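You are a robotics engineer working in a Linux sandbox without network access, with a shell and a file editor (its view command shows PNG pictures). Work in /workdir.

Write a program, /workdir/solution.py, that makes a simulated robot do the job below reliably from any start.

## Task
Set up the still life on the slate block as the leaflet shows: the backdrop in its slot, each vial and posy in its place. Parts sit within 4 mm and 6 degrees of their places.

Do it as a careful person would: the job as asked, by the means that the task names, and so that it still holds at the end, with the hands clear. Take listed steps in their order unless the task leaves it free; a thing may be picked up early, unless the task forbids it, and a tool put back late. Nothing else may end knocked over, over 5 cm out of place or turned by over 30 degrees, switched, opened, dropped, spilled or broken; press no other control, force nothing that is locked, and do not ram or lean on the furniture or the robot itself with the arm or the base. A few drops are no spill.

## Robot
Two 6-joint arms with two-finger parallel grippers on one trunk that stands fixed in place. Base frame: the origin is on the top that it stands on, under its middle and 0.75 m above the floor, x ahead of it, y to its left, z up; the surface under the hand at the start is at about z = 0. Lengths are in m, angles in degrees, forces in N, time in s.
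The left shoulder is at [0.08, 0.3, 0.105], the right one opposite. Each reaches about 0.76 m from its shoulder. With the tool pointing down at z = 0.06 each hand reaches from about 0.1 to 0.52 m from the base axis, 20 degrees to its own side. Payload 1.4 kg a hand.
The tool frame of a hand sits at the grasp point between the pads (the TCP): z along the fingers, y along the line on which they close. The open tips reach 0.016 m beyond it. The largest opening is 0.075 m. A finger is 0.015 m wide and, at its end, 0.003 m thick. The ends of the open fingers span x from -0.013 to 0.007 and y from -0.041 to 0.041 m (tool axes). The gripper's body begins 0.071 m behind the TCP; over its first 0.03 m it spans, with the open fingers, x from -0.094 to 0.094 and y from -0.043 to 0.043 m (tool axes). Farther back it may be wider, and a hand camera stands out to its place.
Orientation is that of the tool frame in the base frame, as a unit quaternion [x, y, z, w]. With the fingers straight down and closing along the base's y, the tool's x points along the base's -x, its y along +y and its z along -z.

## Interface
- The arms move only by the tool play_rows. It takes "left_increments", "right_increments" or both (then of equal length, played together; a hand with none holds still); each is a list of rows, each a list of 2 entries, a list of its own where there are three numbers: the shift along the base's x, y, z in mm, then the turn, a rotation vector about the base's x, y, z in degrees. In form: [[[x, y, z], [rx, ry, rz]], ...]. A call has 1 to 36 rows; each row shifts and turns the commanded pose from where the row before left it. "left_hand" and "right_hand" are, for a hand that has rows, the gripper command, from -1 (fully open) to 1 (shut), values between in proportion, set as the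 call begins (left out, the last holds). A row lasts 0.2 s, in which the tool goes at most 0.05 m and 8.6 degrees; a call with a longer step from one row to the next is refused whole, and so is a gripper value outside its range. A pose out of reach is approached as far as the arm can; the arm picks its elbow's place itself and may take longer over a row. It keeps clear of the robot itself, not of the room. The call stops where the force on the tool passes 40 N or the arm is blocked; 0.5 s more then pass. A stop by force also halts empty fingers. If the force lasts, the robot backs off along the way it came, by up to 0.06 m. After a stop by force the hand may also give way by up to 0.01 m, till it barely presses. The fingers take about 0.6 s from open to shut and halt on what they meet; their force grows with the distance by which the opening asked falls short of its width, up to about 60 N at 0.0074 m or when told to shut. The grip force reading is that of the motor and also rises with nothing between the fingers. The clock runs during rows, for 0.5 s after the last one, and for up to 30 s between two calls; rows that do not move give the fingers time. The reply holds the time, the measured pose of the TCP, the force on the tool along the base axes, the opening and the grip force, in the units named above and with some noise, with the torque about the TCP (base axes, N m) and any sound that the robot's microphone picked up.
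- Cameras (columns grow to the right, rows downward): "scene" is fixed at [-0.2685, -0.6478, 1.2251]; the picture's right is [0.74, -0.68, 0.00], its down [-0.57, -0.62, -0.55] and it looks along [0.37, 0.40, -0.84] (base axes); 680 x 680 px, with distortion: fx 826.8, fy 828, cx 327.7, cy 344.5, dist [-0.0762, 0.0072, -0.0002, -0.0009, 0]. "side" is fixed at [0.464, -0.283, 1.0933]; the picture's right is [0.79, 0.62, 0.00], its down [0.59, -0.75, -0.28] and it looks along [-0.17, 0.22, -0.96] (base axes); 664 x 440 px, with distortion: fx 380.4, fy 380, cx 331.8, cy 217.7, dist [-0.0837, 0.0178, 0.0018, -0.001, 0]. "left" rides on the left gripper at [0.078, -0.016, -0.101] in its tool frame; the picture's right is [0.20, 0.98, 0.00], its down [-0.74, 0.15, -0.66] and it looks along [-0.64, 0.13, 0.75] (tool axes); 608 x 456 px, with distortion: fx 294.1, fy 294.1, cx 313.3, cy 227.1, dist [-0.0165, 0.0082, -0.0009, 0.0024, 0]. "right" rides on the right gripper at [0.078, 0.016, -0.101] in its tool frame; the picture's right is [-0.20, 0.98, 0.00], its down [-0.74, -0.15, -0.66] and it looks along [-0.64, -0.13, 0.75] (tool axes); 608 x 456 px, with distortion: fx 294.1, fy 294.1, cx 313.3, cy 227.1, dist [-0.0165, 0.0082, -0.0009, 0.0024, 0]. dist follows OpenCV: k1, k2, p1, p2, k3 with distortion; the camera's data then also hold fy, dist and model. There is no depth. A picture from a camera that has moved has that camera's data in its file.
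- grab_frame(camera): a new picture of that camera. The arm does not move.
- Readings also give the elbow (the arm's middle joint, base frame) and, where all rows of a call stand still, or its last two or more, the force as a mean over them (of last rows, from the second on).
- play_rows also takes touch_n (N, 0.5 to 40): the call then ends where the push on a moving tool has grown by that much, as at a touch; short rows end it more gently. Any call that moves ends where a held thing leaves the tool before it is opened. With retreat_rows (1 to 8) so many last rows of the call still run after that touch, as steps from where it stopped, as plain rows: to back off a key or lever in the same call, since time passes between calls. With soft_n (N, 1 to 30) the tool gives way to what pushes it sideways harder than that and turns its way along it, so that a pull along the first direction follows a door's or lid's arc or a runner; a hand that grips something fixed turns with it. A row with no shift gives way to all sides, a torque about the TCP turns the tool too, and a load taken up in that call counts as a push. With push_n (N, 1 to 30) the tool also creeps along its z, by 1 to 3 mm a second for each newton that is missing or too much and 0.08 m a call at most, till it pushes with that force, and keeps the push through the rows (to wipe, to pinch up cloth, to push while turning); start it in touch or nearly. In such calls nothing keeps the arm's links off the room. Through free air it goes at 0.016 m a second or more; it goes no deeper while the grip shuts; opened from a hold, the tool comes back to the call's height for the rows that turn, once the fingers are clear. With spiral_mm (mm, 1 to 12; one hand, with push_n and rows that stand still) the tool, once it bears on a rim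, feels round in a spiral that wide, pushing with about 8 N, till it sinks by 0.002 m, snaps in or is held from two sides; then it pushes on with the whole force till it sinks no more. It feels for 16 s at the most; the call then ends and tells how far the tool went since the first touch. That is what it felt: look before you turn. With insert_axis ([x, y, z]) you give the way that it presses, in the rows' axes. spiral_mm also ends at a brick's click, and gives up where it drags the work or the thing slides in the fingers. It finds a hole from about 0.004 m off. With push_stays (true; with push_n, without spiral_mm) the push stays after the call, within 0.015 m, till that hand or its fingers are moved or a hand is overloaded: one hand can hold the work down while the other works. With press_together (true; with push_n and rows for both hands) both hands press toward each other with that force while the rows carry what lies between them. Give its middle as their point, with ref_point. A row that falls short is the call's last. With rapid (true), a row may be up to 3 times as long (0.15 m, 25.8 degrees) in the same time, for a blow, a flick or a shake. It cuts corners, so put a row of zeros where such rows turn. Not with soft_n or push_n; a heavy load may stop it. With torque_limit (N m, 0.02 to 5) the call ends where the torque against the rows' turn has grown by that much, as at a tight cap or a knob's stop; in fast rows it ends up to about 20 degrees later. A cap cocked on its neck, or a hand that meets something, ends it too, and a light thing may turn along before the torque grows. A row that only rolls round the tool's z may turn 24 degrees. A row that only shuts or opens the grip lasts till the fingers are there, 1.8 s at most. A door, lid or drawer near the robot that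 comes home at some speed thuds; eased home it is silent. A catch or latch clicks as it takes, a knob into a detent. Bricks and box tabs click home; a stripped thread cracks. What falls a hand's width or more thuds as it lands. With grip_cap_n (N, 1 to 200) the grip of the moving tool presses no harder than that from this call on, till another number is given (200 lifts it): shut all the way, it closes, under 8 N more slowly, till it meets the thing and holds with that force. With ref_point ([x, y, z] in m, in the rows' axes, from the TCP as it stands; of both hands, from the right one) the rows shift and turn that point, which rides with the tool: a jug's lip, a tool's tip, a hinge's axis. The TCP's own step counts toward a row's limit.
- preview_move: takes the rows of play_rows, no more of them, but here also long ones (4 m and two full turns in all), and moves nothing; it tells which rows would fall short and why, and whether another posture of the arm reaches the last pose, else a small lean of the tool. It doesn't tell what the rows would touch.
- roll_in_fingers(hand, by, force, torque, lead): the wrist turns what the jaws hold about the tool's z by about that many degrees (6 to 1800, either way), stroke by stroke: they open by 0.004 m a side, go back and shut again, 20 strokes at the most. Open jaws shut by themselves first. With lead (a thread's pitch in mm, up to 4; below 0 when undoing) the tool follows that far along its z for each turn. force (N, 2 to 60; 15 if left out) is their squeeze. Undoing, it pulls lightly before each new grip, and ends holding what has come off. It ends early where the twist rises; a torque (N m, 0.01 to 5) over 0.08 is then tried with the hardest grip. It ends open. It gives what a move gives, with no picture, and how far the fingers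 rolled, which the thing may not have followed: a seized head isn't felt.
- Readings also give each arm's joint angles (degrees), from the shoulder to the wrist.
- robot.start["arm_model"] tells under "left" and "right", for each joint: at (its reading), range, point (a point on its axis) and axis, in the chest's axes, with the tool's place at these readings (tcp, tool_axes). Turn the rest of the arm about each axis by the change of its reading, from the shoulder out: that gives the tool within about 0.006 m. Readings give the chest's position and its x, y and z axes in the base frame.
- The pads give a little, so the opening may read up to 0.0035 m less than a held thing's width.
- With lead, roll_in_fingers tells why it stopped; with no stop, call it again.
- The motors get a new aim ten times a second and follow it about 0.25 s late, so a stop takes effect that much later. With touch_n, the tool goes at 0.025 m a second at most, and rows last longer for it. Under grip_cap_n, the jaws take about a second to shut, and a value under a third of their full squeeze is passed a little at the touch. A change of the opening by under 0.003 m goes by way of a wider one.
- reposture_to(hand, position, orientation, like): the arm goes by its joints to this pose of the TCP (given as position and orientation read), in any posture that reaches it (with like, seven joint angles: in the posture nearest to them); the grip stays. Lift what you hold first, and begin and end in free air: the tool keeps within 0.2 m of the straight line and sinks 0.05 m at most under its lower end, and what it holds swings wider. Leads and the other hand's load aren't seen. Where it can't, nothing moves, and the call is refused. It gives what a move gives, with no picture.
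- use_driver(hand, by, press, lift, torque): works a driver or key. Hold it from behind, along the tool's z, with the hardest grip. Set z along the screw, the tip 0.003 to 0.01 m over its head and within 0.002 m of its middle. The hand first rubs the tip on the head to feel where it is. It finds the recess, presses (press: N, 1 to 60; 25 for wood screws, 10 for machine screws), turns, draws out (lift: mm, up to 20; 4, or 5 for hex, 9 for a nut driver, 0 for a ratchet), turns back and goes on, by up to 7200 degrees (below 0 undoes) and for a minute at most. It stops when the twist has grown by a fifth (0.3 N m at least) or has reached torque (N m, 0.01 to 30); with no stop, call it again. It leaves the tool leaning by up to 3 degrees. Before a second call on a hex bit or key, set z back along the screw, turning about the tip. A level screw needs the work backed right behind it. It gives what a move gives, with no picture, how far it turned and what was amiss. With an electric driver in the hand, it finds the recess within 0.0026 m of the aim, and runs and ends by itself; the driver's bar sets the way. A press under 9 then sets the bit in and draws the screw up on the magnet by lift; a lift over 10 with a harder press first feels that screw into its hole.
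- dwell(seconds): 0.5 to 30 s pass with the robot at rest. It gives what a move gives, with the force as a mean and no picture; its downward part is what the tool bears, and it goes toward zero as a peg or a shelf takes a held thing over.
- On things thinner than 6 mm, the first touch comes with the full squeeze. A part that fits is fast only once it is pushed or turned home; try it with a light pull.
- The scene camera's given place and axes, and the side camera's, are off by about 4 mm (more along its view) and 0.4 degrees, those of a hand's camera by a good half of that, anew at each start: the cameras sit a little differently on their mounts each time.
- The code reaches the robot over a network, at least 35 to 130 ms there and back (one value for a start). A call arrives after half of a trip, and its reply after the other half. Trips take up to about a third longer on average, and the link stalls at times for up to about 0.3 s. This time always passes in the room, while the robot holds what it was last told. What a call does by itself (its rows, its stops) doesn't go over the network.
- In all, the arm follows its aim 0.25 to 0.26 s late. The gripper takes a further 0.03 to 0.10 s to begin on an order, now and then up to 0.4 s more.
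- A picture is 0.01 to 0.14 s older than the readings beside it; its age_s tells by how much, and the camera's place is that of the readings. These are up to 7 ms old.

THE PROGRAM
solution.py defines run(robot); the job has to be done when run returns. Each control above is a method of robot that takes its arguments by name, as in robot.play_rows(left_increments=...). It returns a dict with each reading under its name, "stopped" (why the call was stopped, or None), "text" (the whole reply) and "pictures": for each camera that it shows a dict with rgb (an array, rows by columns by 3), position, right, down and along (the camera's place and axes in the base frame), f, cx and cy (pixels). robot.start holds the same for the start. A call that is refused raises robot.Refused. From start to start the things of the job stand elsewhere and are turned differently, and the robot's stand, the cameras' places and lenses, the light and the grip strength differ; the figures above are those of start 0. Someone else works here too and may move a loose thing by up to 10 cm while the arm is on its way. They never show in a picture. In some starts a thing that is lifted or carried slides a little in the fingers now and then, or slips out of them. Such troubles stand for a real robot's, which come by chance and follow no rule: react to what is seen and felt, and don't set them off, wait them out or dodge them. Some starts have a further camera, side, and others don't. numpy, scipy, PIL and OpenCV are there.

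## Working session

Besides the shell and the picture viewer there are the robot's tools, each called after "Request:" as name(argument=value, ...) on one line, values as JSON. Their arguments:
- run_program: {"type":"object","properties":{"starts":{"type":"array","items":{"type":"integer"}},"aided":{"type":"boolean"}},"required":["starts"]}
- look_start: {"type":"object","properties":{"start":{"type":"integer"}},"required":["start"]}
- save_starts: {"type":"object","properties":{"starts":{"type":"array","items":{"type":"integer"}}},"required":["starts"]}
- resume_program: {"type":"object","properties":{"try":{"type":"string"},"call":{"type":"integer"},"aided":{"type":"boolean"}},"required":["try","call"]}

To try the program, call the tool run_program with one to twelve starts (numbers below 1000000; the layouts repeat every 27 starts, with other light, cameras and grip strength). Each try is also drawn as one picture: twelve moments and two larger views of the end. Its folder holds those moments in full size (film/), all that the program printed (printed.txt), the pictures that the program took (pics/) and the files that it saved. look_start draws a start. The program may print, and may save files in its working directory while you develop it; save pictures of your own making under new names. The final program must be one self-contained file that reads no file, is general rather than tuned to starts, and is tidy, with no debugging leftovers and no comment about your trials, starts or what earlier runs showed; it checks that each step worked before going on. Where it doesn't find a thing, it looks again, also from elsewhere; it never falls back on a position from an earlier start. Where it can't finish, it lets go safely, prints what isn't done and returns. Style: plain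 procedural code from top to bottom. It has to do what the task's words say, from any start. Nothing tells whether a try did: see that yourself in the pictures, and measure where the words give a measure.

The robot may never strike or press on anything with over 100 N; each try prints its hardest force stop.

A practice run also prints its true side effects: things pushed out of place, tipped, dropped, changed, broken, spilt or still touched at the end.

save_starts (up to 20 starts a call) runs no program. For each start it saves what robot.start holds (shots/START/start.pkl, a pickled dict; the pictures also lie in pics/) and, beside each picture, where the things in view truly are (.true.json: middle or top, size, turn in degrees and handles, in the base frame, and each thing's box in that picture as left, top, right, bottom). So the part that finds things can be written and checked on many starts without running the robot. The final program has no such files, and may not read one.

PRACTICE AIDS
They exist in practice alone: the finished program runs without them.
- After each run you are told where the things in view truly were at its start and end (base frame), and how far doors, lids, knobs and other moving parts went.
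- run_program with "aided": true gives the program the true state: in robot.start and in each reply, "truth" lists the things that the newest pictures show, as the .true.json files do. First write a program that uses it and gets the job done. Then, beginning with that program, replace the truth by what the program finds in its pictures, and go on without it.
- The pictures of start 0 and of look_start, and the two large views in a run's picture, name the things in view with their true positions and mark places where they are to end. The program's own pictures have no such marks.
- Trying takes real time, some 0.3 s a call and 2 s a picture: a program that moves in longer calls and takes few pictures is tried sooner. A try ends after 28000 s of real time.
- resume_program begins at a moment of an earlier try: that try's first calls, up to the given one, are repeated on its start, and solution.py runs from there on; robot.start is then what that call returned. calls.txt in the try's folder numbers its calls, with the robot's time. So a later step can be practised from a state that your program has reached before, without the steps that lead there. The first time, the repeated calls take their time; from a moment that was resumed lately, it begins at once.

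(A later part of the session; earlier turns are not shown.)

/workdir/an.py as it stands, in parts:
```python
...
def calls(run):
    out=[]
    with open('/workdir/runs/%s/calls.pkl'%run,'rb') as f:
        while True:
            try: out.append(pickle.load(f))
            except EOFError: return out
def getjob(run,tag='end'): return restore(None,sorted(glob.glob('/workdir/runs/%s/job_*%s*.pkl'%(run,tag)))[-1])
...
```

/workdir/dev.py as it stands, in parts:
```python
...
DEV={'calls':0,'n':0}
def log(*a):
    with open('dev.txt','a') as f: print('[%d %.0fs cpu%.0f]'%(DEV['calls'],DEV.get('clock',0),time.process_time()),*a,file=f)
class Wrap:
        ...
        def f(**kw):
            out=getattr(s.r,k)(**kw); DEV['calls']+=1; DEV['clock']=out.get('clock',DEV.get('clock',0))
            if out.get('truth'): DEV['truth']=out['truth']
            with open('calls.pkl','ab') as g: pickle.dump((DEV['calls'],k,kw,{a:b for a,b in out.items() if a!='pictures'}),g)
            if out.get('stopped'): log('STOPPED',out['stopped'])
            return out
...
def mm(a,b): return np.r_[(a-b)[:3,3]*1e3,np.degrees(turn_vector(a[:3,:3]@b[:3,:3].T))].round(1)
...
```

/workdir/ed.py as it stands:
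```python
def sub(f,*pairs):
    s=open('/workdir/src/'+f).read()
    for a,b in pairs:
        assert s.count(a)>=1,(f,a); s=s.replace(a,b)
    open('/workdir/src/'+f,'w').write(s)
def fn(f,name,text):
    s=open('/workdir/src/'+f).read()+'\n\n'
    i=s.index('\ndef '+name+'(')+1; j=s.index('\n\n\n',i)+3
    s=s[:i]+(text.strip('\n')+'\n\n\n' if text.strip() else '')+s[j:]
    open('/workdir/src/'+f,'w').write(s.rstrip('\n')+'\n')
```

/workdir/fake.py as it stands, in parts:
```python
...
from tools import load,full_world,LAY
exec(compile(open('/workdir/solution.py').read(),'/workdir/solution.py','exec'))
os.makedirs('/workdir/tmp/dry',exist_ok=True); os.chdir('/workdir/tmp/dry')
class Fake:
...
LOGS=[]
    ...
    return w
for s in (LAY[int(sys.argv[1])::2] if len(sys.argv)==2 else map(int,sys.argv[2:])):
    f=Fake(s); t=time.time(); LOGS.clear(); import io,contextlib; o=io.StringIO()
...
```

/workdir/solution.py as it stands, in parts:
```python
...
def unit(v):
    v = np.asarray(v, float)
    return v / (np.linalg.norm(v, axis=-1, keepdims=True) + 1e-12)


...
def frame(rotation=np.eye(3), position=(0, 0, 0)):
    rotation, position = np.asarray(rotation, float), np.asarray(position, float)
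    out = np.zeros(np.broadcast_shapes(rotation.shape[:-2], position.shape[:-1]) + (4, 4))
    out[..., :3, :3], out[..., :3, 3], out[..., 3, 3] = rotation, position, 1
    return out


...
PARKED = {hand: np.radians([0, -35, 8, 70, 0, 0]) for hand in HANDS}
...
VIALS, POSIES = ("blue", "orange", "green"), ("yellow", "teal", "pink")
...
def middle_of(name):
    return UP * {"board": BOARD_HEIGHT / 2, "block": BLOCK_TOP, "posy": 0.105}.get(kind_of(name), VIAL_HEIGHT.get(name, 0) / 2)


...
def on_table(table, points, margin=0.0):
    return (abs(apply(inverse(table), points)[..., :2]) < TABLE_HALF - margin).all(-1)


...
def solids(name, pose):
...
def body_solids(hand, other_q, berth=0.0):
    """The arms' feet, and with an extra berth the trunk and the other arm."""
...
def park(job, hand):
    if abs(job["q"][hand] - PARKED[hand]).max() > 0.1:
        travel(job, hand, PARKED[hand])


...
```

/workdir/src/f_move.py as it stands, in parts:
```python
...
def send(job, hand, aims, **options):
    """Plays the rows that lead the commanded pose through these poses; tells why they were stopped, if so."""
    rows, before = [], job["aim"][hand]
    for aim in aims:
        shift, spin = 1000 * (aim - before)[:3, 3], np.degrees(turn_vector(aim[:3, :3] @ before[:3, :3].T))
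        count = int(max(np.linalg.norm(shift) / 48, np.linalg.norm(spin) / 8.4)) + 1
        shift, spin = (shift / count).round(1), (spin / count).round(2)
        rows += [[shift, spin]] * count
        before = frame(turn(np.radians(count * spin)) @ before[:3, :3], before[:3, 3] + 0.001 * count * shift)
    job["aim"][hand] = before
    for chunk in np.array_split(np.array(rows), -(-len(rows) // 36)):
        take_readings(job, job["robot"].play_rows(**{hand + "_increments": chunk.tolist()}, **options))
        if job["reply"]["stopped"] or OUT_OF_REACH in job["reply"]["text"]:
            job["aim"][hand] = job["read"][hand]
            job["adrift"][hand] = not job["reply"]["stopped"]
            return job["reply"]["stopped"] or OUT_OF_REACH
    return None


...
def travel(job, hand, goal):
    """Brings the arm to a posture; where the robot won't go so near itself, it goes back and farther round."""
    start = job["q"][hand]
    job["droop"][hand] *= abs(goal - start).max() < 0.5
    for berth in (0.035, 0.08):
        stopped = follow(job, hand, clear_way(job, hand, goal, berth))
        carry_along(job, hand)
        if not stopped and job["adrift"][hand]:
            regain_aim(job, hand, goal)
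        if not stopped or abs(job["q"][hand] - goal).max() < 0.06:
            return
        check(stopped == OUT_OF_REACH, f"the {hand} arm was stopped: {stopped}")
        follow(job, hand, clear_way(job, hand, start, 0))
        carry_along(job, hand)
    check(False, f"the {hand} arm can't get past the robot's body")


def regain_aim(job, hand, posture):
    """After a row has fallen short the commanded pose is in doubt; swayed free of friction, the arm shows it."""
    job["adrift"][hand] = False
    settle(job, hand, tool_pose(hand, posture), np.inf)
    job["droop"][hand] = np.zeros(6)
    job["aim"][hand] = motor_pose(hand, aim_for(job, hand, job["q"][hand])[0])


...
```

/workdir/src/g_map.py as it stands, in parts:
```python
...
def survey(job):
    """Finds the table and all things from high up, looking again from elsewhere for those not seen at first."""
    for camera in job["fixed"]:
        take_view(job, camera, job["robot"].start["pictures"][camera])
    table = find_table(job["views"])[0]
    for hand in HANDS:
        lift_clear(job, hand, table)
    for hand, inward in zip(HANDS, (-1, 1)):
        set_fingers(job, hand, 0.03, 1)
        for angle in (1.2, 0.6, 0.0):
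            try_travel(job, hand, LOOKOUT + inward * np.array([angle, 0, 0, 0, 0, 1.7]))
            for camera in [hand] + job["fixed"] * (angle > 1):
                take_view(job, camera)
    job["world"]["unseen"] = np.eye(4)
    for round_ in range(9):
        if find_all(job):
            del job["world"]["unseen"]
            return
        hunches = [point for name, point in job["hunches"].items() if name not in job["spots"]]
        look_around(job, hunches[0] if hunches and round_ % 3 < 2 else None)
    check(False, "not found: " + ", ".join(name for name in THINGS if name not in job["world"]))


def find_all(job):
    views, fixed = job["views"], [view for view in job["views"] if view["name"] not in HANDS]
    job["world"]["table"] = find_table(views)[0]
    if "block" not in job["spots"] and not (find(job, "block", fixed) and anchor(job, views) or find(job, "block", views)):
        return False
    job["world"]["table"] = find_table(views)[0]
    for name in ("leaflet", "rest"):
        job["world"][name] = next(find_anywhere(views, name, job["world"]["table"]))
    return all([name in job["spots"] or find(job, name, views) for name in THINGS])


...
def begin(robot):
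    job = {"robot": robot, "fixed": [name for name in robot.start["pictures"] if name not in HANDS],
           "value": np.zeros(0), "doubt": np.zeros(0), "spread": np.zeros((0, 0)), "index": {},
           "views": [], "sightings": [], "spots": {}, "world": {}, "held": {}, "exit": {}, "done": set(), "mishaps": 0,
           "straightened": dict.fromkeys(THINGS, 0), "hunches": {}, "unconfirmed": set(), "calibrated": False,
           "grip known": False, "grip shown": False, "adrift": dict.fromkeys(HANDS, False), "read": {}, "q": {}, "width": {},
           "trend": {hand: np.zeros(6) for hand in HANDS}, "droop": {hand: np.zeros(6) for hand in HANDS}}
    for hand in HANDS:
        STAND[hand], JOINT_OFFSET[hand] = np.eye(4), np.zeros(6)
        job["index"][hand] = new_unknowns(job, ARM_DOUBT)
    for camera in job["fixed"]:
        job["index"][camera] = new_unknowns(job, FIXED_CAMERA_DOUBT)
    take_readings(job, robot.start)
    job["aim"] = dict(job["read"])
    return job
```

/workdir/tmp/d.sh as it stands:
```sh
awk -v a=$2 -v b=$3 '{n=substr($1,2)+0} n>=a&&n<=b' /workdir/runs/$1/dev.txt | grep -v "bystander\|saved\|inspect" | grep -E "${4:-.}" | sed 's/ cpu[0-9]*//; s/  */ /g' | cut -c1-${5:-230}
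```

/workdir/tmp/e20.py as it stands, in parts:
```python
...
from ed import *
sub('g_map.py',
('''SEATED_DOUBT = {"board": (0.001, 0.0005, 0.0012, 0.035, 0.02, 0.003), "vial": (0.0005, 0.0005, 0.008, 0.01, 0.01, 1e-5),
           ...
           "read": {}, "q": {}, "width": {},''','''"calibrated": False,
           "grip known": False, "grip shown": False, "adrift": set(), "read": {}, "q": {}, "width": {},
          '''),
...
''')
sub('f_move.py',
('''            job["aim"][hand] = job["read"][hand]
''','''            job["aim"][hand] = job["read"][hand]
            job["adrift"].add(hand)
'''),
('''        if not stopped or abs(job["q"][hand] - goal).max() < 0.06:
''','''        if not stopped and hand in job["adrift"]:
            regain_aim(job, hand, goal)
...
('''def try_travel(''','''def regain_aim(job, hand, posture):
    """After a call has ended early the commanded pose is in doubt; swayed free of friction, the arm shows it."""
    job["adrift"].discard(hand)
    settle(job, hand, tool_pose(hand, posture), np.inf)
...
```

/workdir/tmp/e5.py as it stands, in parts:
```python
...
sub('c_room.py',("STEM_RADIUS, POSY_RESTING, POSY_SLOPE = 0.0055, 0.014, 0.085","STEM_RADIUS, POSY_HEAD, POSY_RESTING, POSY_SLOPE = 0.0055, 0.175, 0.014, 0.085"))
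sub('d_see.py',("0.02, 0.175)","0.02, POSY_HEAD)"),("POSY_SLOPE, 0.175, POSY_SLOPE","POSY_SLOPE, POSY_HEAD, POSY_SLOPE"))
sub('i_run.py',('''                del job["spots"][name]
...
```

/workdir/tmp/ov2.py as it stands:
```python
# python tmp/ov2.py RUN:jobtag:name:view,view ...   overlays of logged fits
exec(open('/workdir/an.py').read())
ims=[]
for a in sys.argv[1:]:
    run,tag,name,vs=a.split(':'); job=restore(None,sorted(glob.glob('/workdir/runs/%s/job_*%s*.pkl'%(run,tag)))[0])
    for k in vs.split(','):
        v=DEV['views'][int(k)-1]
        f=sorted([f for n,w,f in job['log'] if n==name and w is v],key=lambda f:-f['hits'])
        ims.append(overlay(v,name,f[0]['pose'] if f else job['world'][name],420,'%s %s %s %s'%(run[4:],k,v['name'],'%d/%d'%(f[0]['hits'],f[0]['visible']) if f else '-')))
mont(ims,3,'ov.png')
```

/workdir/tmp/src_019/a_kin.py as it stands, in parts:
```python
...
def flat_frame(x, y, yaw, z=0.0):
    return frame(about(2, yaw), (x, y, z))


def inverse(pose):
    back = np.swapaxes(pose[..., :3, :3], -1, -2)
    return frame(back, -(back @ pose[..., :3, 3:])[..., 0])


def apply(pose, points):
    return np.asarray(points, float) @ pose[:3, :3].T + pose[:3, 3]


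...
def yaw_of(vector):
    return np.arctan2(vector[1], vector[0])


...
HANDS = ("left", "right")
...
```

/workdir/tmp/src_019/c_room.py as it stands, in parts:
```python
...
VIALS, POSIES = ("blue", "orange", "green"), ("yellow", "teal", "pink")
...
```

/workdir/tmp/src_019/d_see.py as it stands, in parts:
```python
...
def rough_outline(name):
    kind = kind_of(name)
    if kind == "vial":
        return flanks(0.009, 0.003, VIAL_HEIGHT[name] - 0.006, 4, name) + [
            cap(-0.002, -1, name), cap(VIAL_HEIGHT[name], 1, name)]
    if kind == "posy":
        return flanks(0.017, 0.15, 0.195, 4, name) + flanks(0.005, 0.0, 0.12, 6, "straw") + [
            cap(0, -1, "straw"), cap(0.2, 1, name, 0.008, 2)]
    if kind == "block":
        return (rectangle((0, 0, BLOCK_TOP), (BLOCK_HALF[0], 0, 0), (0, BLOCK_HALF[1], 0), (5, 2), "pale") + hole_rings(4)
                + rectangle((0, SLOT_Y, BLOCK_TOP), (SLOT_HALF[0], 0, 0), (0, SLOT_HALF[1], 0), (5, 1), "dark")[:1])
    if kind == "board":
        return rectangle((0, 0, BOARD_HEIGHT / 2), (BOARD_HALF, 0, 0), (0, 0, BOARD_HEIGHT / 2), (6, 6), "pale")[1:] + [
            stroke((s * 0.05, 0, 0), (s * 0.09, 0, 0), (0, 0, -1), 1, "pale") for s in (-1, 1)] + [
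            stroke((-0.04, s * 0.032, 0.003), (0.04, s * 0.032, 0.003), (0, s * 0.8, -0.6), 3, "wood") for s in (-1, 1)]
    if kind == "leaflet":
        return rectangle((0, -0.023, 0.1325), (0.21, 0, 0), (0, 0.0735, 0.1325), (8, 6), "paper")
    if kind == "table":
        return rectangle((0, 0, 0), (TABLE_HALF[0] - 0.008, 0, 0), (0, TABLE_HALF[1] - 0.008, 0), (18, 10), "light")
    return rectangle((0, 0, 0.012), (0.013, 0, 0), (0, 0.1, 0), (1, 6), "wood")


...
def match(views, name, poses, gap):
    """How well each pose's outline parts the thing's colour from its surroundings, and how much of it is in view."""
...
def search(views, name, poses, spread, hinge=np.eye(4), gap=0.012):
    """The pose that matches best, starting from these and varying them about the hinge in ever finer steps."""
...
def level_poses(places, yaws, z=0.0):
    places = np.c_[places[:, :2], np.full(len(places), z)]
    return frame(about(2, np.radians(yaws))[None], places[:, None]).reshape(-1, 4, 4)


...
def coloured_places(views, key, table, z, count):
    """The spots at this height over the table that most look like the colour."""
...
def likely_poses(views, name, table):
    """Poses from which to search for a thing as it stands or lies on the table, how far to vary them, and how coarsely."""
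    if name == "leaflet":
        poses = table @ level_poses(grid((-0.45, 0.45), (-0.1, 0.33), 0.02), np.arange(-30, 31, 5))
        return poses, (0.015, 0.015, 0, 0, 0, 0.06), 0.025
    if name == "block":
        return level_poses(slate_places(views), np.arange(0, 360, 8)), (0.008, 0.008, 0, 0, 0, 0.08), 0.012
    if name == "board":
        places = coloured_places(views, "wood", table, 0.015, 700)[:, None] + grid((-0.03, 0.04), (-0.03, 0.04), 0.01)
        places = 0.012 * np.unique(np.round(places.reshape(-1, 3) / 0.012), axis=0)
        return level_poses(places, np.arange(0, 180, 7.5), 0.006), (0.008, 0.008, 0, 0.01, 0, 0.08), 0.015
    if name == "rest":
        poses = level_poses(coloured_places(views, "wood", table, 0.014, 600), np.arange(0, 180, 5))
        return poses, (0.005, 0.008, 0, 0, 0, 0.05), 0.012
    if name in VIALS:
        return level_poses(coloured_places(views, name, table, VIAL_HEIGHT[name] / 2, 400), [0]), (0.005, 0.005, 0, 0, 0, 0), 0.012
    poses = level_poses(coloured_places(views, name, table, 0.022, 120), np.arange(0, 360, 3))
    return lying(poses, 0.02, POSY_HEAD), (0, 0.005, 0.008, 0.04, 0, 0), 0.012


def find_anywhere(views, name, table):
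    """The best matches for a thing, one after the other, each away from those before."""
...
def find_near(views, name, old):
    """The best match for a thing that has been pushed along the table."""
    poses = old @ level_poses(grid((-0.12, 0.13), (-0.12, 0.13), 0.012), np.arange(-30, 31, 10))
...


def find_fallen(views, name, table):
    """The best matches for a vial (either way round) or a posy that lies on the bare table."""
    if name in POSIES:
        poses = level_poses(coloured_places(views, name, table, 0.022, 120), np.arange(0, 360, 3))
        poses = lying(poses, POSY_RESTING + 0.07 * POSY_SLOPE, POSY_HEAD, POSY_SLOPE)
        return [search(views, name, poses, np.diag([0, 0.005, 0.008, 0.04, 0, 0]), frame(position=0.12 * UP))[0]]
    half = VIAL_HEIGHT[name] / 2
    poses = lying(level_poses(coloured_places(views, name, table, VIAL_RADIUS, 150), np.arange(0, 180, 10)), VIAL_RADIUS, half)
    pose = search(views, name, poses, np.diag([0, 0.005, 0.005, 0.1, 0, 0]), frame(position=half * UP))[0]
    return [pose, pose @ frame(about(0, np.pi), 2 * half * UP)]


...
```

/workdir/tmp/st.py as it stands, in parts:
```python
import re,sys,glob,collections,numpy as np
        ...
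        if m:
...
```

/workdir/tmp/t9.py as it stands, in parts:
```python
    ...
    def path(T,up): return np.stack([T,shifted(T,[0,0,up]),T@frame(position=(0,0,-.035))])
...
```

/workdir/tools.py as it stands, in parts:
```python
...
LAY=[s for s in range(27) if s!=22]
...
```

View /workdir/tmp/ov.png

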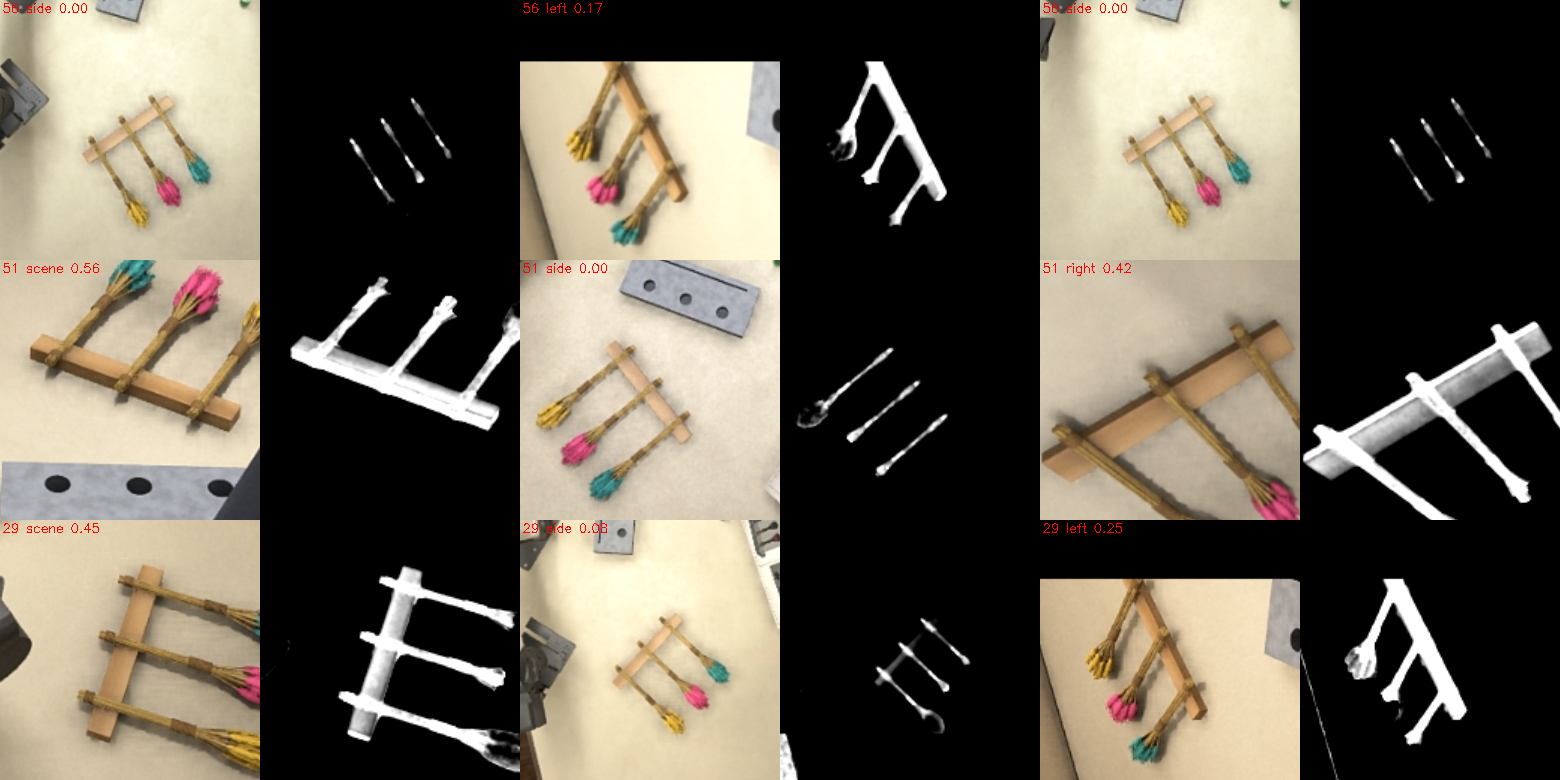

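```bash
cd /workdir && python - <<'EOF'
from ed import *
sub('f_move.py',('job["adrift"][hand] = not job["reply"]["stopped"]','job["adrift"].add(hand)'),('and job["adrift"][hand]:','and hand in job["adrift"]:'),
('job["adrift"][hand] = False','job["adrift"].discard(hand)'),('After a row has fallen short the','After a call has ended early the'))
sub('g_map.py',('"adrift": dict.fromkeys(HANDS, False),','"adrift": set(),'),
('''    for name in ("leaflet", "rest"):
        job["world"][name] = next(find_anywhere(views, name, job["world"]["table"]))
''','''    job["world"]["leaflet"] = next(find_anywhere(views, "leaflet", job["world"]["table"]))
'''),
('''            del job["world"]["unseen"]
            return
''','''            job["world"]["rest"] = find_rest(job["views"], [job["world"][name] for name in POSIES])
            del job["world"]["unseen"]
            return
'''))
sub('d_see.py',('''    if name == "rest":
        poses = level_poses(coloured_places(views, "wood", table, 0.014, 600), np.arange(0, 180, 5))
        return poses, (0.005, 0.008, 0, 0, 0, 0.05), 0.012
''',''),('(0, 0.1, 0), (1, 6), "wood")','(0, 0.1, 0), (2, 8), "redder")'),
('''def find_fallen(''','''def find_rest(views, posies):
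    """The best match for the stem rest, near the ends of the posies' stems and across them."""
    middle = np.median(posies, 0)
    return find_near(views, "rest", flat_frame(*middle[:2, 3], yaw_of(middle[:3, 2])))[0]


def find_fallen('''))
EOF
cat > tmp/t40.py <<'EOF'
exec(open('/workdir/an.py').read())
def err(r,T): return '%s %d'%((apply(inverse(r),T['centre'])[:2]*1000).round(),(T['yaw']-np.degrees(yaw_of(r[:3,0]))+90)%180-90)
for run in sorted(glob.glob('/workdir/runs/'+sys.argv[1])):
    run=os.path.basename(run)
    if not glob.glob('/workdir/runs/%s/job_*cal*'%run): continue
    job=getjob(run,'cal'); C=calls(run)
    T=[t for n,k,kw,o in C[:70] for t in o.get('truth') or [] if t['name']=='stem rest'][-1]
    r=find_rest(job['views'][:10],[job['world'][n] for n in POSIES])
    r2=search(job["views"], 'rest', r[None], np.diag([0.02, 0.02, 0, 0, 0, 0.05]))[0]
    s='%s %s | %s |'%(run[1:],err(r,T),err(r2,T))
    for tag in('cal','yellow','pink'):
        try: job=getjob(run,tag)
        except IndexError: continue
        views=list({v['name']:v for v in job['views']}.values()); p,sc=find_near(views,'rest',r2)
        s+='  %.2f/%.2f %s'%(sc,match(views,'rest',r2[None],.008)[0][0],err(p,T))
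    print(s)
EOF
python tmp/t40.py '0[12][690]*' | sed 's/  */ /g'
```

```text
16_start28 [ 7. -3.] 0 | [ 4. -3.] 0 | 0.33/0.48 [ 4. -3.] 0 0.45/0.57 [-1. -3.] 0 0.35/0.45 [ 4. -4.] 0
16_start30 [4. 2.] 0 | [3. 2.] 0 | 0.38/0.53 [3. 2.] 0 0.33/0.43 [2. 1.] 0 0.40/0.54 [5. 4.] -1
16_start31 [-3. -1.] 0 | [-2. -2.] 0 | 0.32/0.46 [-3. -1.] 0 0.46/0.58 [-2. 0.] 0 0.33/0.47 [-3. -1.] 0
16_start33 [ 2. -3.] 0 | [ 2. -3.] 0 | 0.43/0.59 [ 2. -3.] 0 0.49/0.68 [ 3. -2.] 0 0.55/0.65 [ 0. -3.] 0
16_start34 [8. 3.] 0 | [6. 2.] 0 | 0.33/0.45 [2. 3.] 0 0.38/0.55 [4. 4.] 1 0.37/0.46 [1. 4.] 0
16_start35 [-4. -1.] 0 | [-3. -1.] 0 | 0.47/0.53 [-5. -2.] -1 0.38/0.41 [-5. -1.] -1 0.42/0.48 [-4. -2.] 0
16_start51 [-3. -0.] 0 | [-2. -1.] 0 | 0.31/0.45 [-3. -1.] 0 0.36/0.41 [-5. -2.] 0 0.42/0.48 [-3. -0.] 0
16_start52 [-4. 4.] 0 | [-3. 4.] 0 | 0.31/0.44 [-4. 2.] 0 0.30/0.36 [-4. -9.] 0 0.44/0.54 [-5. 6.] -1
19_start29 [3. 3.] 0 | [3. 1.] 0 | 0.33/0.44 [3. 1.] 0 0.48/0.59 [5. 3.] 0 0.42/0.52 [3. 4.] 0
19_start32 [1. 3.] 0 | [1. 3.] 0 | 0.33/0.45 [0. 3.] 0 0.30/0.38 [-0. 4.] 0 0.35/0.46 [4. 3.] -3
19_start36 [ 3. -7.] 0 | [ 2. -6.] 0 | 0.32/0.36 [-1. -8.] 0 0.32/0.42 [ 1. -4.] 1 0.37/0.42 [-1. -7.] 1
19_start37 [-1. 7.] 0 | [-1. 6.] 0 | 0.35/0.48 [-2. 7.] 0 0.32/0.44 [-1. 3.] 0 0.37/0.28 [127. -47.] 38
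19_start39 [-1. 2.] 0 | [-1. 1.] 0 | 0.42/0.56 [-1. 2.] 0 0.35/0.33 [144. 61.] -36 0.29/0.39 [-1. -0.] 0
19_start40 [ 3. -0.] 0 | [ 1. -1.] 0 | 0.42/0.54 [ 2. -1.] 0 0.51/0.63 [ 0. -0.] 0 0.41/0.53 [ 3. -2.] 0
19_start42 [-2. 1.] 0 | [-3. 1.] 0 | 0.39/0.47 [-3. 1.] 0 0.38/0.49 [-1. 3.] 0 0.38/0.48 [-2. 2.] 0
19_start43 [6. 3.] 1 | [2. 3.] 0 | 0.27/0.38 [5. 3.] -4 0.42/0.55 [1. 5.] 0 0.27/0.31 [-1. 3.] 0
19_start44 [1. 5.] 0 | [1. 5.] 0 | 0.41/0.59 [2. 5.] 0 0.26/0.32 [-1. 8.] 0 0.24/0.25 [115. -47.] 7
20_start29 [3. 4.] 0 | [4. 2.] 0 | 0.33/0.42 [3. 1.] 0 0.46/0.55 [5. 4.] 0 0.43/0.52 [3. 7.] 0
20_start43 [6. 3.] 1 | [1. 3.] 0 | 0.29/0.42 [-0. 3.] 0 0.42/0.49 [1. 4.] 0 0.20/0.22 [ 4. 14.] -1
20_start45 [-0. -1.] 0 | [-1. -4.] 0 | 0.33/0.45 [ 0. -4.] 0 0.42/0.53 [-0. -3.] 0 0.44/0.54 [ 1. -1.] 0
20_start46 [ 1. -2.] 0 | [-0. -3.] 0 | 0.40/0.59 [-0. -3.] 0 0.52/0.59 [-1. -2.] 0 0.40/0.49 [-0. -9.] 0
20_start47 [1. 5.] 0 | [1. 5.] 0 | 0.35/0.45 [0. 4.] 0 0.37/0.47 [0. 7.] 0 0.30/0.37 [3. 3.] -2
20_start48 [-2. 2.] 0 | [-2. 0.] 0 | 0.23/0.34 [-2. 3.] 0 0.31/0.39 [-2. 2.] -1 0.25/0.35 [-3. 2.] 1
20_start50 [4. 0.] 0 | [ 3. -0.] 0 | 0.26/0.31 [2. 0.] -1 0.38/0.46 [3. 1.] 0
20_start56 [4. 0.] -1 | [ 4. -0.] 0 | 0.30/0.40 [3. 1.] 0 0.32/0.44 [4. 1.] 0
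```

```bash
cd /workdir && python - <<'EOF'
from ed import *
fn('i_run.py','follow_bystanders','''
def follow_bystanders(job):
    """Notes where the leaflet and the stem rest are now, should the newest pictures show them moved."""
    views = list({view["name"]: view for view in job["views"]}.values())
    for name in ("leaflet", "rest"):
        (old_score,), (in_view,) = match(views, name, job["world"][name][None], 0.008)
        if in_view > 0.8 and old_score < 0.1:
            pose, score = find_near(views, name, job["world"][name])
            log("  BYSTANDER", name, round(score, 2), round(old_score, 2), mm(pose, job["world"][name])[[0, 1, 5]])  # DEV
            if score > old_score + 0.25:
                job["world"][name] = pose
''')
EOF
python build.py dev.py
python - <<'EOF'
s=open('/workdir/fake.py').read()
i=s.index("for s in (LAY")
s=s[:i]+'''
def gap_of(W,names):
    pts=[]
    for n in names:
        for R,c,h,r,_ in solids(n,W[n]):
            g=np.stack(np.meshgrid(*[np.linspace(-x,x,max(2,int(x/.006))) for x in h]),-1).reshape(-1,3); pts.append(np.c_[g@R.T+c,np.full(len(g),r)])
    P=np.vstack(pts); S=[s for n in W if n not in names and not(n=='rest' and names[0] in POSIES) for s in solids(n,W[n])]+body_solids('left',PARKED['right'])[:4]
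    if not on_table(W['table'],P[:,:3],.02).all(): return -1
    return min((np.linalg.norm(np.maximum(abs((P[:,:3]-c)@R)-h,0),axis=1)-r-P[:,3]).min() for R,c,h,r,_ in S)
def calibrate(job):
    for h in HANDS: park(job,h)
    job['calibrated']=True
def view_closely(*a): return []
MOST_MISHAPS=2
for seed in range(int(sys.argv[1]),int(sys.argv[2])):
    rg=np.random.default_rng(seed); s=LAY[seed%len(LAY)]; f=Fake(s); W=f.W; moved={}
    for names in (['block'],[POSIES[rg.integers(3)]],[VIALS[rg.integers(3)]],['board','holder'])[:3+seed%2]:
        for k in range(40):
            d=np.r_[unit(rg.normal(size=2))*rg.uniform(.04,.1),0]; W2=dict(W); c=apply(W[names[0]],middle_of(names[0]))*[1,1,0]
            M=frame(position=c+d)@flat_frame(0,0,rg.uniform(-.4,.4)*(names[0] in POSIES))@frame(position=-c)
            for n in names: W2[n]=M@W[n]
            if gap_of(W2,names)>.008: W=W2; moved[names[0]]=(d[:2]*1000).round().astype(int).tolist(); break
    f.W=W; t=time.time(); LOGS.clear(); import io,contextlib; o=io.StringIO()
    with contextlib.redirect_stdout(o): run(f)
    print(seed,'lay',s,o.getvalue().strip().split('\\n')[-1][:30],'cpu %d plans %d min %.3f'%(time.time()-t,sum(a[0]=='PLAN' for a in LOGS),min([a[2] for a in LOGS if a[0]=='PLAN']+[1])),moved,{str(a[1]) for a in LOGS if a[0]=='TROUBLE'},flush=True)
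    pickle.dump(W,open('/workdir/tmp/mc/%d.pkl'%seed,'wb'))
'''
open('/workdir/fake2.py','w').write(s)
EOF
mkdir -p tmp/mc; cp solution.py tmp/sol_mc.py; sed -i 's#/workdir/solution.py#/workdir/tmp/sol_mc.py#g' fake2.py
(OMP_NUM_THREADS=1 python fake2.py 0 39 > tmp/f0.txt 2>&1 &) ; (OMP_NUM_THREADS=1 python fake2.py 39 78 > tmp/f1.txt 2>&1 &); sleep 570; cat tmp/f0.txt tmp/f1.txt | wc -l; cat tmp/f0.txt tmp/f1.txt | grep -v "set()" | cut -c1-260
```

```text
51
12 lay 12 Not in its place: teal posy cpu 25 plans 10 min 0.010 {'block': [41, 29], 'teal': [72, -2], 'blue': [11, -66]} {'no grip brings the teal posy to its place'}
41 lay 15 Not in its place: yellow posy, cpu 37 plans 8 min 0.000 {'block': [-80, -44], 'teal': [48, -15], 'green': [73, -59], 'board': [-48, 8]} {'no grip brings the pink posy to its place'}
44 lay 18 The still life is set up. cpu 12 plans 11 min 0.010 {'block': [-34, 55], 'pink': [31, 42], 'blue': [-64, -35]} {"the green vial doesn't go into its place"}
51 lay 26 The still life is set up. cpu 40 plans 14 min 0.002 {'block': [-53, 7], 'teal': [99, -10], 'green': [31, -30], 'board': [9, -41]} {"the board can't be set in with this grip"}
```

```bash
cd /workdir && python tmp/st.py '020*' | cut -c1-200; for r in 45 46 47 48 29 43 50 56; do echo "== $r"; sh tmp/d.sh 020_start$r 0 999 "BALANCE|SLID|STRAI|REVIEW board|wide board|REVIEW pink" 150 | head -24; done
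```

```text
020_start29 | board 1 | blue 1 | orange 1 | green 1 | yellow 1 | teal 1 | pink 1
020_start43 | board 1 | blue 1 | orange 1 | green 1 | yellow 1 | teal 1(464 v2 1,-1,8) | pink 1
020_start45 | board 1 | blue 1 | orange 1 | green 0 1 | yellow 1 | teal 1 | pink 1
020_start46 | board 1 | blue 1 | orange 1 | green 1 | yellow 1 | teal 1 | pink 1
020_start47 | board 1 | blue 1 | orange 1 | green 0 1 | yellow 1 | teal 1 | pink 1
020_start48 | board 1 | blue 1 | orange 1 | green 1 | teal 1 | yellow 1 | pink 1
020_start50 | board 1 | blue 1 | orange 1 | green 1 | yellow 1
020_start56 | board 1 | blue 1 | orange 1 | green 1 | yellow 1 | teal 1
== 45
[86 212s] measured board 3 in tool [ 9.91 0.25 1.59 -0.63 17.56 -0.34] sd [0.45 0.47 0.44 0.16 0.11 0.16] SLID true err [-0.2 -0.6 0.3] tilt 18.6/18
[111 268s] BALANCE [-1, 1, 1] [ 0.3 -5.1 -0.2] true [-0. -5.7 0. ] tilt 3
[121 284s] BALANCE [1, 1, 1] [ 0.4 -2. 0. ] true [-0.4 -1.6 0. ] tilt 1
[131 301s] BALANCE [1, 1, 1] [-0.3 -2.3 -0. ] true [-0.6 -2.6 0. ] tilt 1
[141 316s] BALANCE [1, 1, 1] [ 0.1 -0.2 -0. ] true [-0.2 -0.6 0. ] tilt 0
[146 320s] wide board [-0.71 -0.27 0.44 0.03 -0.01 0.04] True
[146 320s] REVIEW board 4 [-0.6 -0.3 0.2] true [-0.2 -0.6 0. ] tilt 0
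[277 570s] wide board [-0.66 -0.08 -0.09 0.04 0.29 0.12] True
[277 570s] REVIEW board 2 [ 0.1 -0.1 0. ] true [-0.2 -0.6 0. ] tilt 0
[389 772s] measured pink 4 in tool [-0.22 0. 0.73 0.01 -4.64 0.01] sd [4.7 1. 3. 0.69 0.52 0.69] SLID true err [ 0.5 0.9 -0.5] tilt 4.8/5
[407 806s] REVIEW pink 3 [ 3.5 1.9 -0.1] true [3.2 1.1 0. ] tilt 3
[407 806s] STRAIGHTEN pink 0.018 right (0,104,-68)
[428 848s] REVIEW pink 3 [ 0.7 2.1 -0. ] true [0.2 1.6 0. ] tilt 0
[434 860s] wide board [-1. -0.27 0.08 0.09 0.16 0.03] True
[434 860s] REVIEW board 3 [-0.4 -0.5 0. ] true [-0.2 -0.6 0. ] tilt 0
[452 884s] REVIEW pink 4 [ 0.3 1.5 -0. ] true [0.2 1.6 0. ] tilt 0
== 46
[121 270s] BALANCE [1, 1, 1] [0.1 3.5 0. ] true [0.2 3. 0. ] tilt 2
[131 285s] BALANCE [0, 1, 1] [ 0.2 -2.2 -0.1] true [ 1.1 -2. 0. ] tilt 1
[141 301s] BALANCE [1, 1, 1] [ 0.3 5.1 -0.1] true [1.6 4.4 0. ] tilt 3
[151 316s] BALANCE [1, 1, 1] [ 0.3 3.4 -0. ] true [1.6 3. 0. ] tilt 2
[161 333s] BALANCE [1, 1, 1] [ 0.3 5. -0.1] true [1.6 4.4 0. ] tilt 3
[171 348s] BALANCE [1, 1, 1] [ 0.1 -0.4 -0.1] true [ 1.1 -0.5 0. ] tilt 0
[176 352s] wide board [ 0.71 -0.27 -0.18 0.08 -0.09 0.03] True
[176 352s] REVIEW board 4 [ 0.4 -0.4 -0.1] true [ 1.1 -0.5 0. ] tilt 0
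[296 573s] wide board [ 0.04 -0.07 -0.5 0.01 0.03 0.04] True
[296 573s] REVIEW board 3 [ 0.1 -0.1 -0.1] true [ 1.1 -0.5 0. ] tilt 0
[572 1105s] REVIEW pink 5 [-1.2 0.2 -0. ] true [-1.4 -0.3 0. ] tilt 0
[579 1122s] wide board [ 0.66 0.11 0.7 0.04 -0.04 -0. ] True
[579 1122s] REVIEW board 3 [0.5 0. 0.4] true [ 1.1 -0.5 0. ] tilt 0
[600 1157s] REVIEW pink 5 [-0.9 -0.4 0. ] true [-1.4 -0.3 0. ] tilt 0
== 47
[124 264s] BALANCE [1, 1, 1] [-0.3 -0.3 0.2] true [-0.2 -0.6 0. ] tilt 0
[129 268s] wide board [-0.03 0.29 0.91 -0.01 -0.16 -0.07] True
[129 268s] REVIEW board 4 [-0.3 0.3 0.5] true [-0.2 -0.6 0. ] tilt 0
[256 500s] wide board [-0.18 -0.33 1.29 -0.15 0.01 -0.05] True
[256 500s] REVIEW board 3 [-0.1 -0.1 0.2] true [-0.2 -0.6 0. ] tilt 0
[300 573s] STRAIGHTEN yellow 0.015 right (0,104,-80)
[496 906s] REVIEW pink 3 [-0.2 -0.7 -0. ] true [-0.2 -1.4 0. ] tilt 0
[500 919s] wide board [ 0.7 -0.35 1.33 -0.14 -0.11 -0.01] True
[500 919s] REVIEW board 2 [ 0.2 -0.2 0.2] true [-0.2 -0.6 0. ] tilt 0
[518 958s] REVIEW pink 3 [-0.2 -0.3 -0. ] true [-0.2 -1.4 0. ] tilt 0
== 48
[121 290s] BALANCE [1, 1, 1] [ 0.1 -3.8 -0.1] true [-0.7 -3.6 0. ] tilt 2
[134 317s] BALANCE [1, 1, 1] [-0.2 0. 0.1] true [-1.1 0.6 0. ] tilt 0
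[139 320s] wide board [-0.72 0.11 0.93 -0.19 -0.07 -0.13] True
[139 320s] REVIEW board 4 [-0.7 0.4 0.5] true [-1.1 0.6 0. ] tilt 0
[256 552s] wide board [-0.39 0.27 0.31 -0.03 0.01 -0.18] True
[256 552s] REVIEW board 4 [-0.3 0.3 0.1] true [-1.1 0.6 0. ] tilt 0
[517 1066s] REVIEW pink 3 [-3.2 1. -0.1] true [-2.9 1.1 0. ] tilt 2
[517 1066s] STRAIGHTEN pink 0.015 right (0,80,-58)
[536 1100s] REVIEW pink 3 [ 1.1 -0.4 -0. ] true [1.1 0.4 0. ] tilt 0
[540 1105s] wide board [ 0.21 0.11 0.06 -0. -0.1 -0.13] True
[540 1105s] REVIEW board 3 [-0.1 0.1 -0. ] true [-1.1 0.6 0. ] tilt 0
[559 1139s] REVIEW pink 3 [ 1.1 -0.4 0. ] true [1.1 0.4 0. ] tilt 0
== 29
[101 263s] BALANCE [1, 0, 1] [-0.8 0.7 -0.5] true [1.9 0.3 0. ] tilt 0
[107 274s] wide board [ 1.04 -0.02 -0.37 -0.13 0.01 0.25] True
[107 274s] REVIEW board 4 [ 0.7 0.2 -0.1] true [1.9 0.3 0. ] tilt 0
[220 477s] wide board [ 0.63 -0.01 -0.71 -0.06 -0.13 0.22] True
[220 477s] REVIEW board 4 [ 0.3 0.1 -0.2] true [1. 0.8 0. ] tilt 0
[527 1050s] REVIEW pink 4 [-0.1 1.2 -0. ] true [-0.4 2.1 0. ] tilt 0
[534 1067s] wide board [ 0.8 -0.13 -0.13 -0.09 0.05 0.2 ] True
[534 1067s] REVIEW board 4 [ 0.6 0. -0.1] true [1. 0.8 0. ] tilt 0
[551 1097s] REVIEW pink 3 [ 0. 1.2 -0. ] true [-0.4 2.1 0. ] tilt 0
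== 43
[121 288s] BALANCE [0, 1, 1] [0.4 1.5 0. ] true [-0.3 1.8 0. ] tilt 1
[132 307s] BALANCE [0, 0, 1] [ 0. 5.5 -0.2] true [0.7 4.8 0. ] tilt 3
[142 323s] BALANCE [0, 1, 1] [ 0. 4.6 -0.1] true [0.7 4.8 0. ] tilt 3
[152 338s] BALANCE [0, 1, 1] [ 0.5 -0.3 0. ] true [ 0.7 -0.2 0. ] tilt 0
[158 350s] wide board [ 0.59 -0.24 -0.54 0.14 -0.02 0.04] True
[158 350s] REVIEW board 4 [ 0.3 -0.5 -0.1] true [ 0.7 -0.2 0. ] tilt 0
[272 550s] wide board [ 1.35 0.3 0.59 0.25 -0.06 0.01] True
[272 550s] REVIEW board 3 [ 0.9 -0.1 0.1] true [ 0.7 -0.2 0. ] tilt 0
[412 826s] measured teal 1 in tool [-4.03 -0.06 -9.33 0.01 0.81 0.01] sd [5.89 1. 3.42 0.69 1.08 0.69] SLID true err [ 2.5 -9.1 1.3] tilt 0.6/0
[416 830s] measured teal 2 in tool [ 6.88 0.04 8.08 0.01 -0.75 0.02] sd [5.44 1. 4.17 0.69 1.16 0.69] SLID true err [0.7 0.5 3.2] tilt 0.7/1
[420 834s] measured teal 2 in tool [-4.54 -0.05 -9.35 0.01 0.07 0.01] sd [5.95 1. 3.45 0.69 1.14 0.69] SLID true err [ 1.6 -9.7 3.3] tilt 0.1/0
[424 838s] measured teal 2 in tool [ 4.99 0.05 8.08 0. -0.08 -0. ] sd [5.55 1. 4.08 0.69 1.13 0.69] SLID true err [ 1.3 -0.2 3.7] tilt 0.4/0
[428 842s] measured teal 1 in tool [-4.7 -0.05 -9.55 0.01 0.67 0.01] sd [6.01 1. 3.41 0.69 1.1 0.69] SLID true err [ 2.4 -9.9 5.5] tilt 0.3/0
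[432 847s] measured teal 2 in tool [ 6.4 0.05 8.8 0.01 -0.58 0.01] sd [5.47 1. 4.19 0.69 1.16 0.69] SLID true err [0.9 0.1 6.8] tilt 0.5/0
[436 851s] measured teal 2 in tool [ -3.23 -0.07 -10.3 0.02 -0.18 0.03] sd [5.92 1. 3.44 0.69 1.21 0.69] SLID true err [ 2.4 -9.8 8.2] tilt 0.2/0
[440 854s] measured teal 1 in tool [ 5.57 0.04 8.02 0. 1.22 -0. ] sd [5.56 1. 4.08 0.69 1.16 0.69] SLID true err [ 1.6 -1.3 9.3] tilt 1.4/0
[444 858s] measured teal 1 in tool [-4.56 -0.05 -9.04 0.01 -0.61 0.01] sd [5.9 1. 3.51 0.69 1.17 0.69] SLID true err [ 2.7 -10.5 10.1] tilt 0.4/1
[448 862s] measured teal 2 in tool [ 3.79 0.07 8.84 -0. -0.52 -0.01] sd [5.58 1. 4.17 0.69 1.14 0.69] SLID true err [ 1.9 -0.3 8.6] tilt 0.6/1
[452 867s] measured teal 2 in tool [-4.23 -0.04 -8.12 0.01 -0.34 0.01] sd [5.89 1. 3.58 0.69 1.21 0.69] SLID true err [ 1.7 -10.2 9.5] tilt 0.3/0
[456 871s] measured teal 2 in tool [ 3.74 0.06 8.07 -0.01 1.12 -0.01] sd [5.65 1. 4.03 0.69 1.11 0.69] SLID true err [ 2.2 -1.4 7.9] tilt 1.5/1
[560 1074s] measured pink 2 in tool [ 0.61 0.05 5.19 0.01 -10.36 0.03] sd [6.28 1. 3.23 0.69 1.2 0.69] SLID true err [ 1.3 5.4 -3.4] tilt 10.5/0
[564 1078s] measured pink 2 in tool [-2.2 -0.03 -9.79 0. 0.11 -0. ] sd [6.85 1. 2.02 0.69 1.5 0.69] SLID true err [ 2.2 -3.6 -3.1] tilt 0.3/10
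[568 1081s] measured pink 3 in tool [ 2.38 -0.39 3.24 0.04 9.8 0.15] sd [6.18 0.92 1.65 0.68 0.96 0.64] SLID true err [ 2.2 0.8 -0.1] tilt 9.5/10
[588 1119s] REVIEW pink 3 [ 0.4 0.4 -0. ] true [0.4 0.1 0. ] tilt 0
== 50
[100 237s] BALANCE [1, 1, 1] [ 0.4 3.8 -0.1] true [1.1 4. 0. ] tilt 2
[110 253s] BALANCE [1, 1, 1] [ 0.2 -2.7 -0. ] true [ 0.4 -2.9 0. ] tilt 2
[120 268s] BALANCE [1, 1, 1] [ 0.2 3.9 -0. ] true [1.1 4. 0. ] tilt 2
[130 283s] BALANCE [1, 1, 1] [-0.3 2.7 0.1] true [-0. 3.1 0. ] tilt 1
[140 299s] BALANCE [1, 1, 0] [-0.4 3.4 0. ] true [-0. 3.1 0. ] tilt 2
[150 314s] BALANCE [1, 1, 1] [-0.6 0.4 -0.1] true [-0.3 0.1 0. ] tilt 0
[154 317s] wide board [-0.67 0.22 0.53 -0.07 -0.11 -0.04] True
[154 317s] REVIEW board 3 [-0.7 0.3 0.3] true [-0.3 0.1 0. ] tilt 0
[266 519s] wide board [-0.95 0.11 0.24 -0.09 0.08 -0.1 ] True
[266 519s] REVIEW board 3 [-0.7 0.2 0. ] true [-0.3 0.1 0. ] tilt 0
== 56
[98 261s] BALANCE [1, 0, 1] [0.4 1.3 0.6] true [1.9 4.8 0. ] tilt 3
[110 283s] BALANCE [1, 0, 1] [ 0.5 -3.7 -0.2] true [ 1.1 -3.7 0. ] tilt 2
[120 298s] BALANCE [1, 0, 1] [0.3 3.1 0. ] true [1.4 3.9 0. ] tilt 2
[130 315s] BALANCE [1, 0, 1] [0.5 1.7 0. ] true [1.9 2.6 0. ] tilt 1
[140 331s] BALANCE [1, 0, 1] [ 0.1 2.6 -0.1] true [1.9 2.6 0. ] tilt 1
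[150 346s] BALANCE [1, 0, 1] [0.1 2.7 0.1] true [1.9 2.6 0. ] tilt 2
[160 361s] BALANCE [1, 0, 1] [ 0.1 2.6 -0.4] true [1. 3. 0.] tilt 2
[170 377s] BALANCE [1, 0, 1] [ 0.5 -2.5 -0.1] true [ 1.9 -1.9 0. ] tilt 1
[174 381s] wide board [0.58 0.1 0.3 1. 0.07 0.16] True
[174 381s] REVIEW board 3 [ 0.5 -1.9 0.1] true [ 1.9 -1.9 0. ] tilt 1
[174 381s] STRAIGHTEN board 0.022 left (0,210,60)
[191 406s] BALANCE [1, 0, 1] [ 0.3 -1.7 0.2] true [ 1.9 -1.9 0. ] tilt 1
[201 422s] BALANCE [1, 0, 1] [ 0.3 -0.2 0.1] true [ 1.5 -0.6 0. ] tilt 0
[205 426s] wide board [ 0.7 -0.15 0.39 -0.1 0.05 -0. ] True
[205 426s] REVIEW board 3 [ 0.5 -0. 0.2] true [ 1.5 -0.6 0. ] tilt 0
[317 629s] wide board [ 0.53 -0.16 2.32 -0.28 0.12 0.04] True
[317 629s] REVIEW board 2 [ 0.4 -0. 0.2] true [ 0.6 -0.1 0. ] tilt 0
```

```bash
cd /workdir && awk '(($1>=404 && $1<=420)&& $3=="teal")||(($1>=552 && $1<=568)&& $3=="pink")' runs/020_start43/sight.txt; ls runs/020_start43/job* | tail -8 | tr '\n' ' '; sh tmp/d.sh 020_start43 385 412 "measured|PLAN" 170;  sh tmp/d.sh 020_start43 530 575 "measured|PLAN" 170
```

```text
410 v/181_scene.png teal 1 41 42
412 v/183_left.png teal 0 0 0
414 v/184_scene.png teal 1 41 41
416 v/186_left.png teal 1 0 0
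418 v/187_scene.png teal 1 38 40
420 v/189_left.png teal 1 0 0
558 v/267_scene.png pink 1 27 46
560 v/269_left.png pink 1 0 0
562 v/270_scene.png pink 1 22 37
564 v/272_left.png pink 1 0 0
566 v/273_scene.png pink 1 42 42
567 v/274_side.png pink 1 27 27
568 v/275_left.png pink 1 0 0
runs/020_start43/job_456_teal.pkl runs/020_start43/job_460_teal.pkl runs/020_start43/job_536_pink.pkl runs/020_start43/job_560_pink.pkl runs/020_start43/job_564_pink.pkl runs/020_start43/job_568_pink.pkl runs/020_start43/job_572_pink.pkl runs/020_start43/job_614_end.pkl [389 786s] PLAN teal 0.013 left (5,107,-58) None
[412 826s] measured teal 1 in tool [-4.03 -0.06 -9.33 0.01 0.81 0.01] sd [5.89 1. 3.42 0.69 1.08 0.69] SLID true err [ 2.5 -9.1 1.3] tilt 0.6/0
[412 826s] PLAN teal 0.014 left held None
[536 1028s] measured pink 2 in tool [0. 0. 0. 0. 0. 0.] sd [8. 1. 8. 0.69 5.73 0.69] firm true err [1.4 1.1 0.2] tilt 0.5/1
[551 1062s] measured pink 7 in tool [ 0.87 0.05 -0.39 0.01 -0.52 0.07] sd [3.77 0.51 1.57 0.64 0.28 0.38] firm true err [ 0.8 0.5 -0.4] tilt 28.0/28
[551 1062s] PLAN pink 0.014 left held None
[560 1074s] measured pink 2 in tool [ 0.61 0.05 5.19 0.01 -10.36 0.03] sd [6.28 1. 3.23 0.69 1.2 0.69] SLID true err [ 1.3 5.4 -3.4] tilt 10.5/0
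[560 1074s] PLAN pink 0.012 left held None
[564 1078s] measured pink 2 in tool [-2.2 -0.03 -9.79 0. 0.11 -0. ] sd [6.85 1. 2.02 0.69 1.5 0.69] SLID true err [ 2.2 -3.6 -3.1] tilt 0.3/10
[564 1078s] PLAN pink 0.01 left held None
[568 1081s] measured pink 3 in tool [ 2.38 -0.39 3.24 0.04 9.8 0.15] sd [6.18 0.92 1.65 0.68 0.96 0.64] SLID true err [ 2.2 0.8 -0.1] tilt 9.5/10
[568 1081s] PLAN pink 0.014 left held None
[572 1086s] measured pink 3 in tool [ 0.85 -0.01 -0.38 0.01 0.23 0.01] sd [6.44 1. 2.7 0.69 1.16 0.69] firm true err [1.4 0.1 0.7] tilt 0.7/1
```

```bash
cd /workdir && python tmp/ov2.py 020_start43:420:teal:181,184,187 020_start43:568:pink:267,270,273 && echo ok; cat tmp/f0.txt tmp/f1.txt | wc -l; cat tmp/f0.txt tmp/f1.txt | grep -v "set()" | cut -c1-260
```

```text
ok
53
12 lay 12 Not in its place: teal posy cpu 25 plans 10 min 0.010 {'block': [41, 29], 'teal': [72, -2], 'blue': [11, -66]} {'no grip brings the teal posy to its place'}
41 lay 15 Not in its place: yellow posy, cpu 37 plans 8 min 0.000 {'block': [-80, -44], 'teal': [48, -15], 'green': [73, -59], 'board': [-48, 8]} {'no grip brings the pink posy to its place'}
44 lay 18 The still life is set up. cpu 12 plans 11 min 0.010 {'block': [-34, 55], 'pink': [31, 42], 'blue': [-64, -35]} {"the green vial doesn't go into its place"}
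51 lay 26 The still life is set up. cpu 40 plans 14 min 0.002 {'block': [-53, 7], 'teal': [99, -10], 'green': [31, -30], 'board': [9, -41]} {"the board can't be set in with this grip"}
64 lay 12 Not in its place: teal posy cpu 32 plans 10 min 0.008 {'block': [-7, -59], 'teal': [60, -49], 'green': [-60, 42]} {'no grip brings the teal posy to its place'}
```

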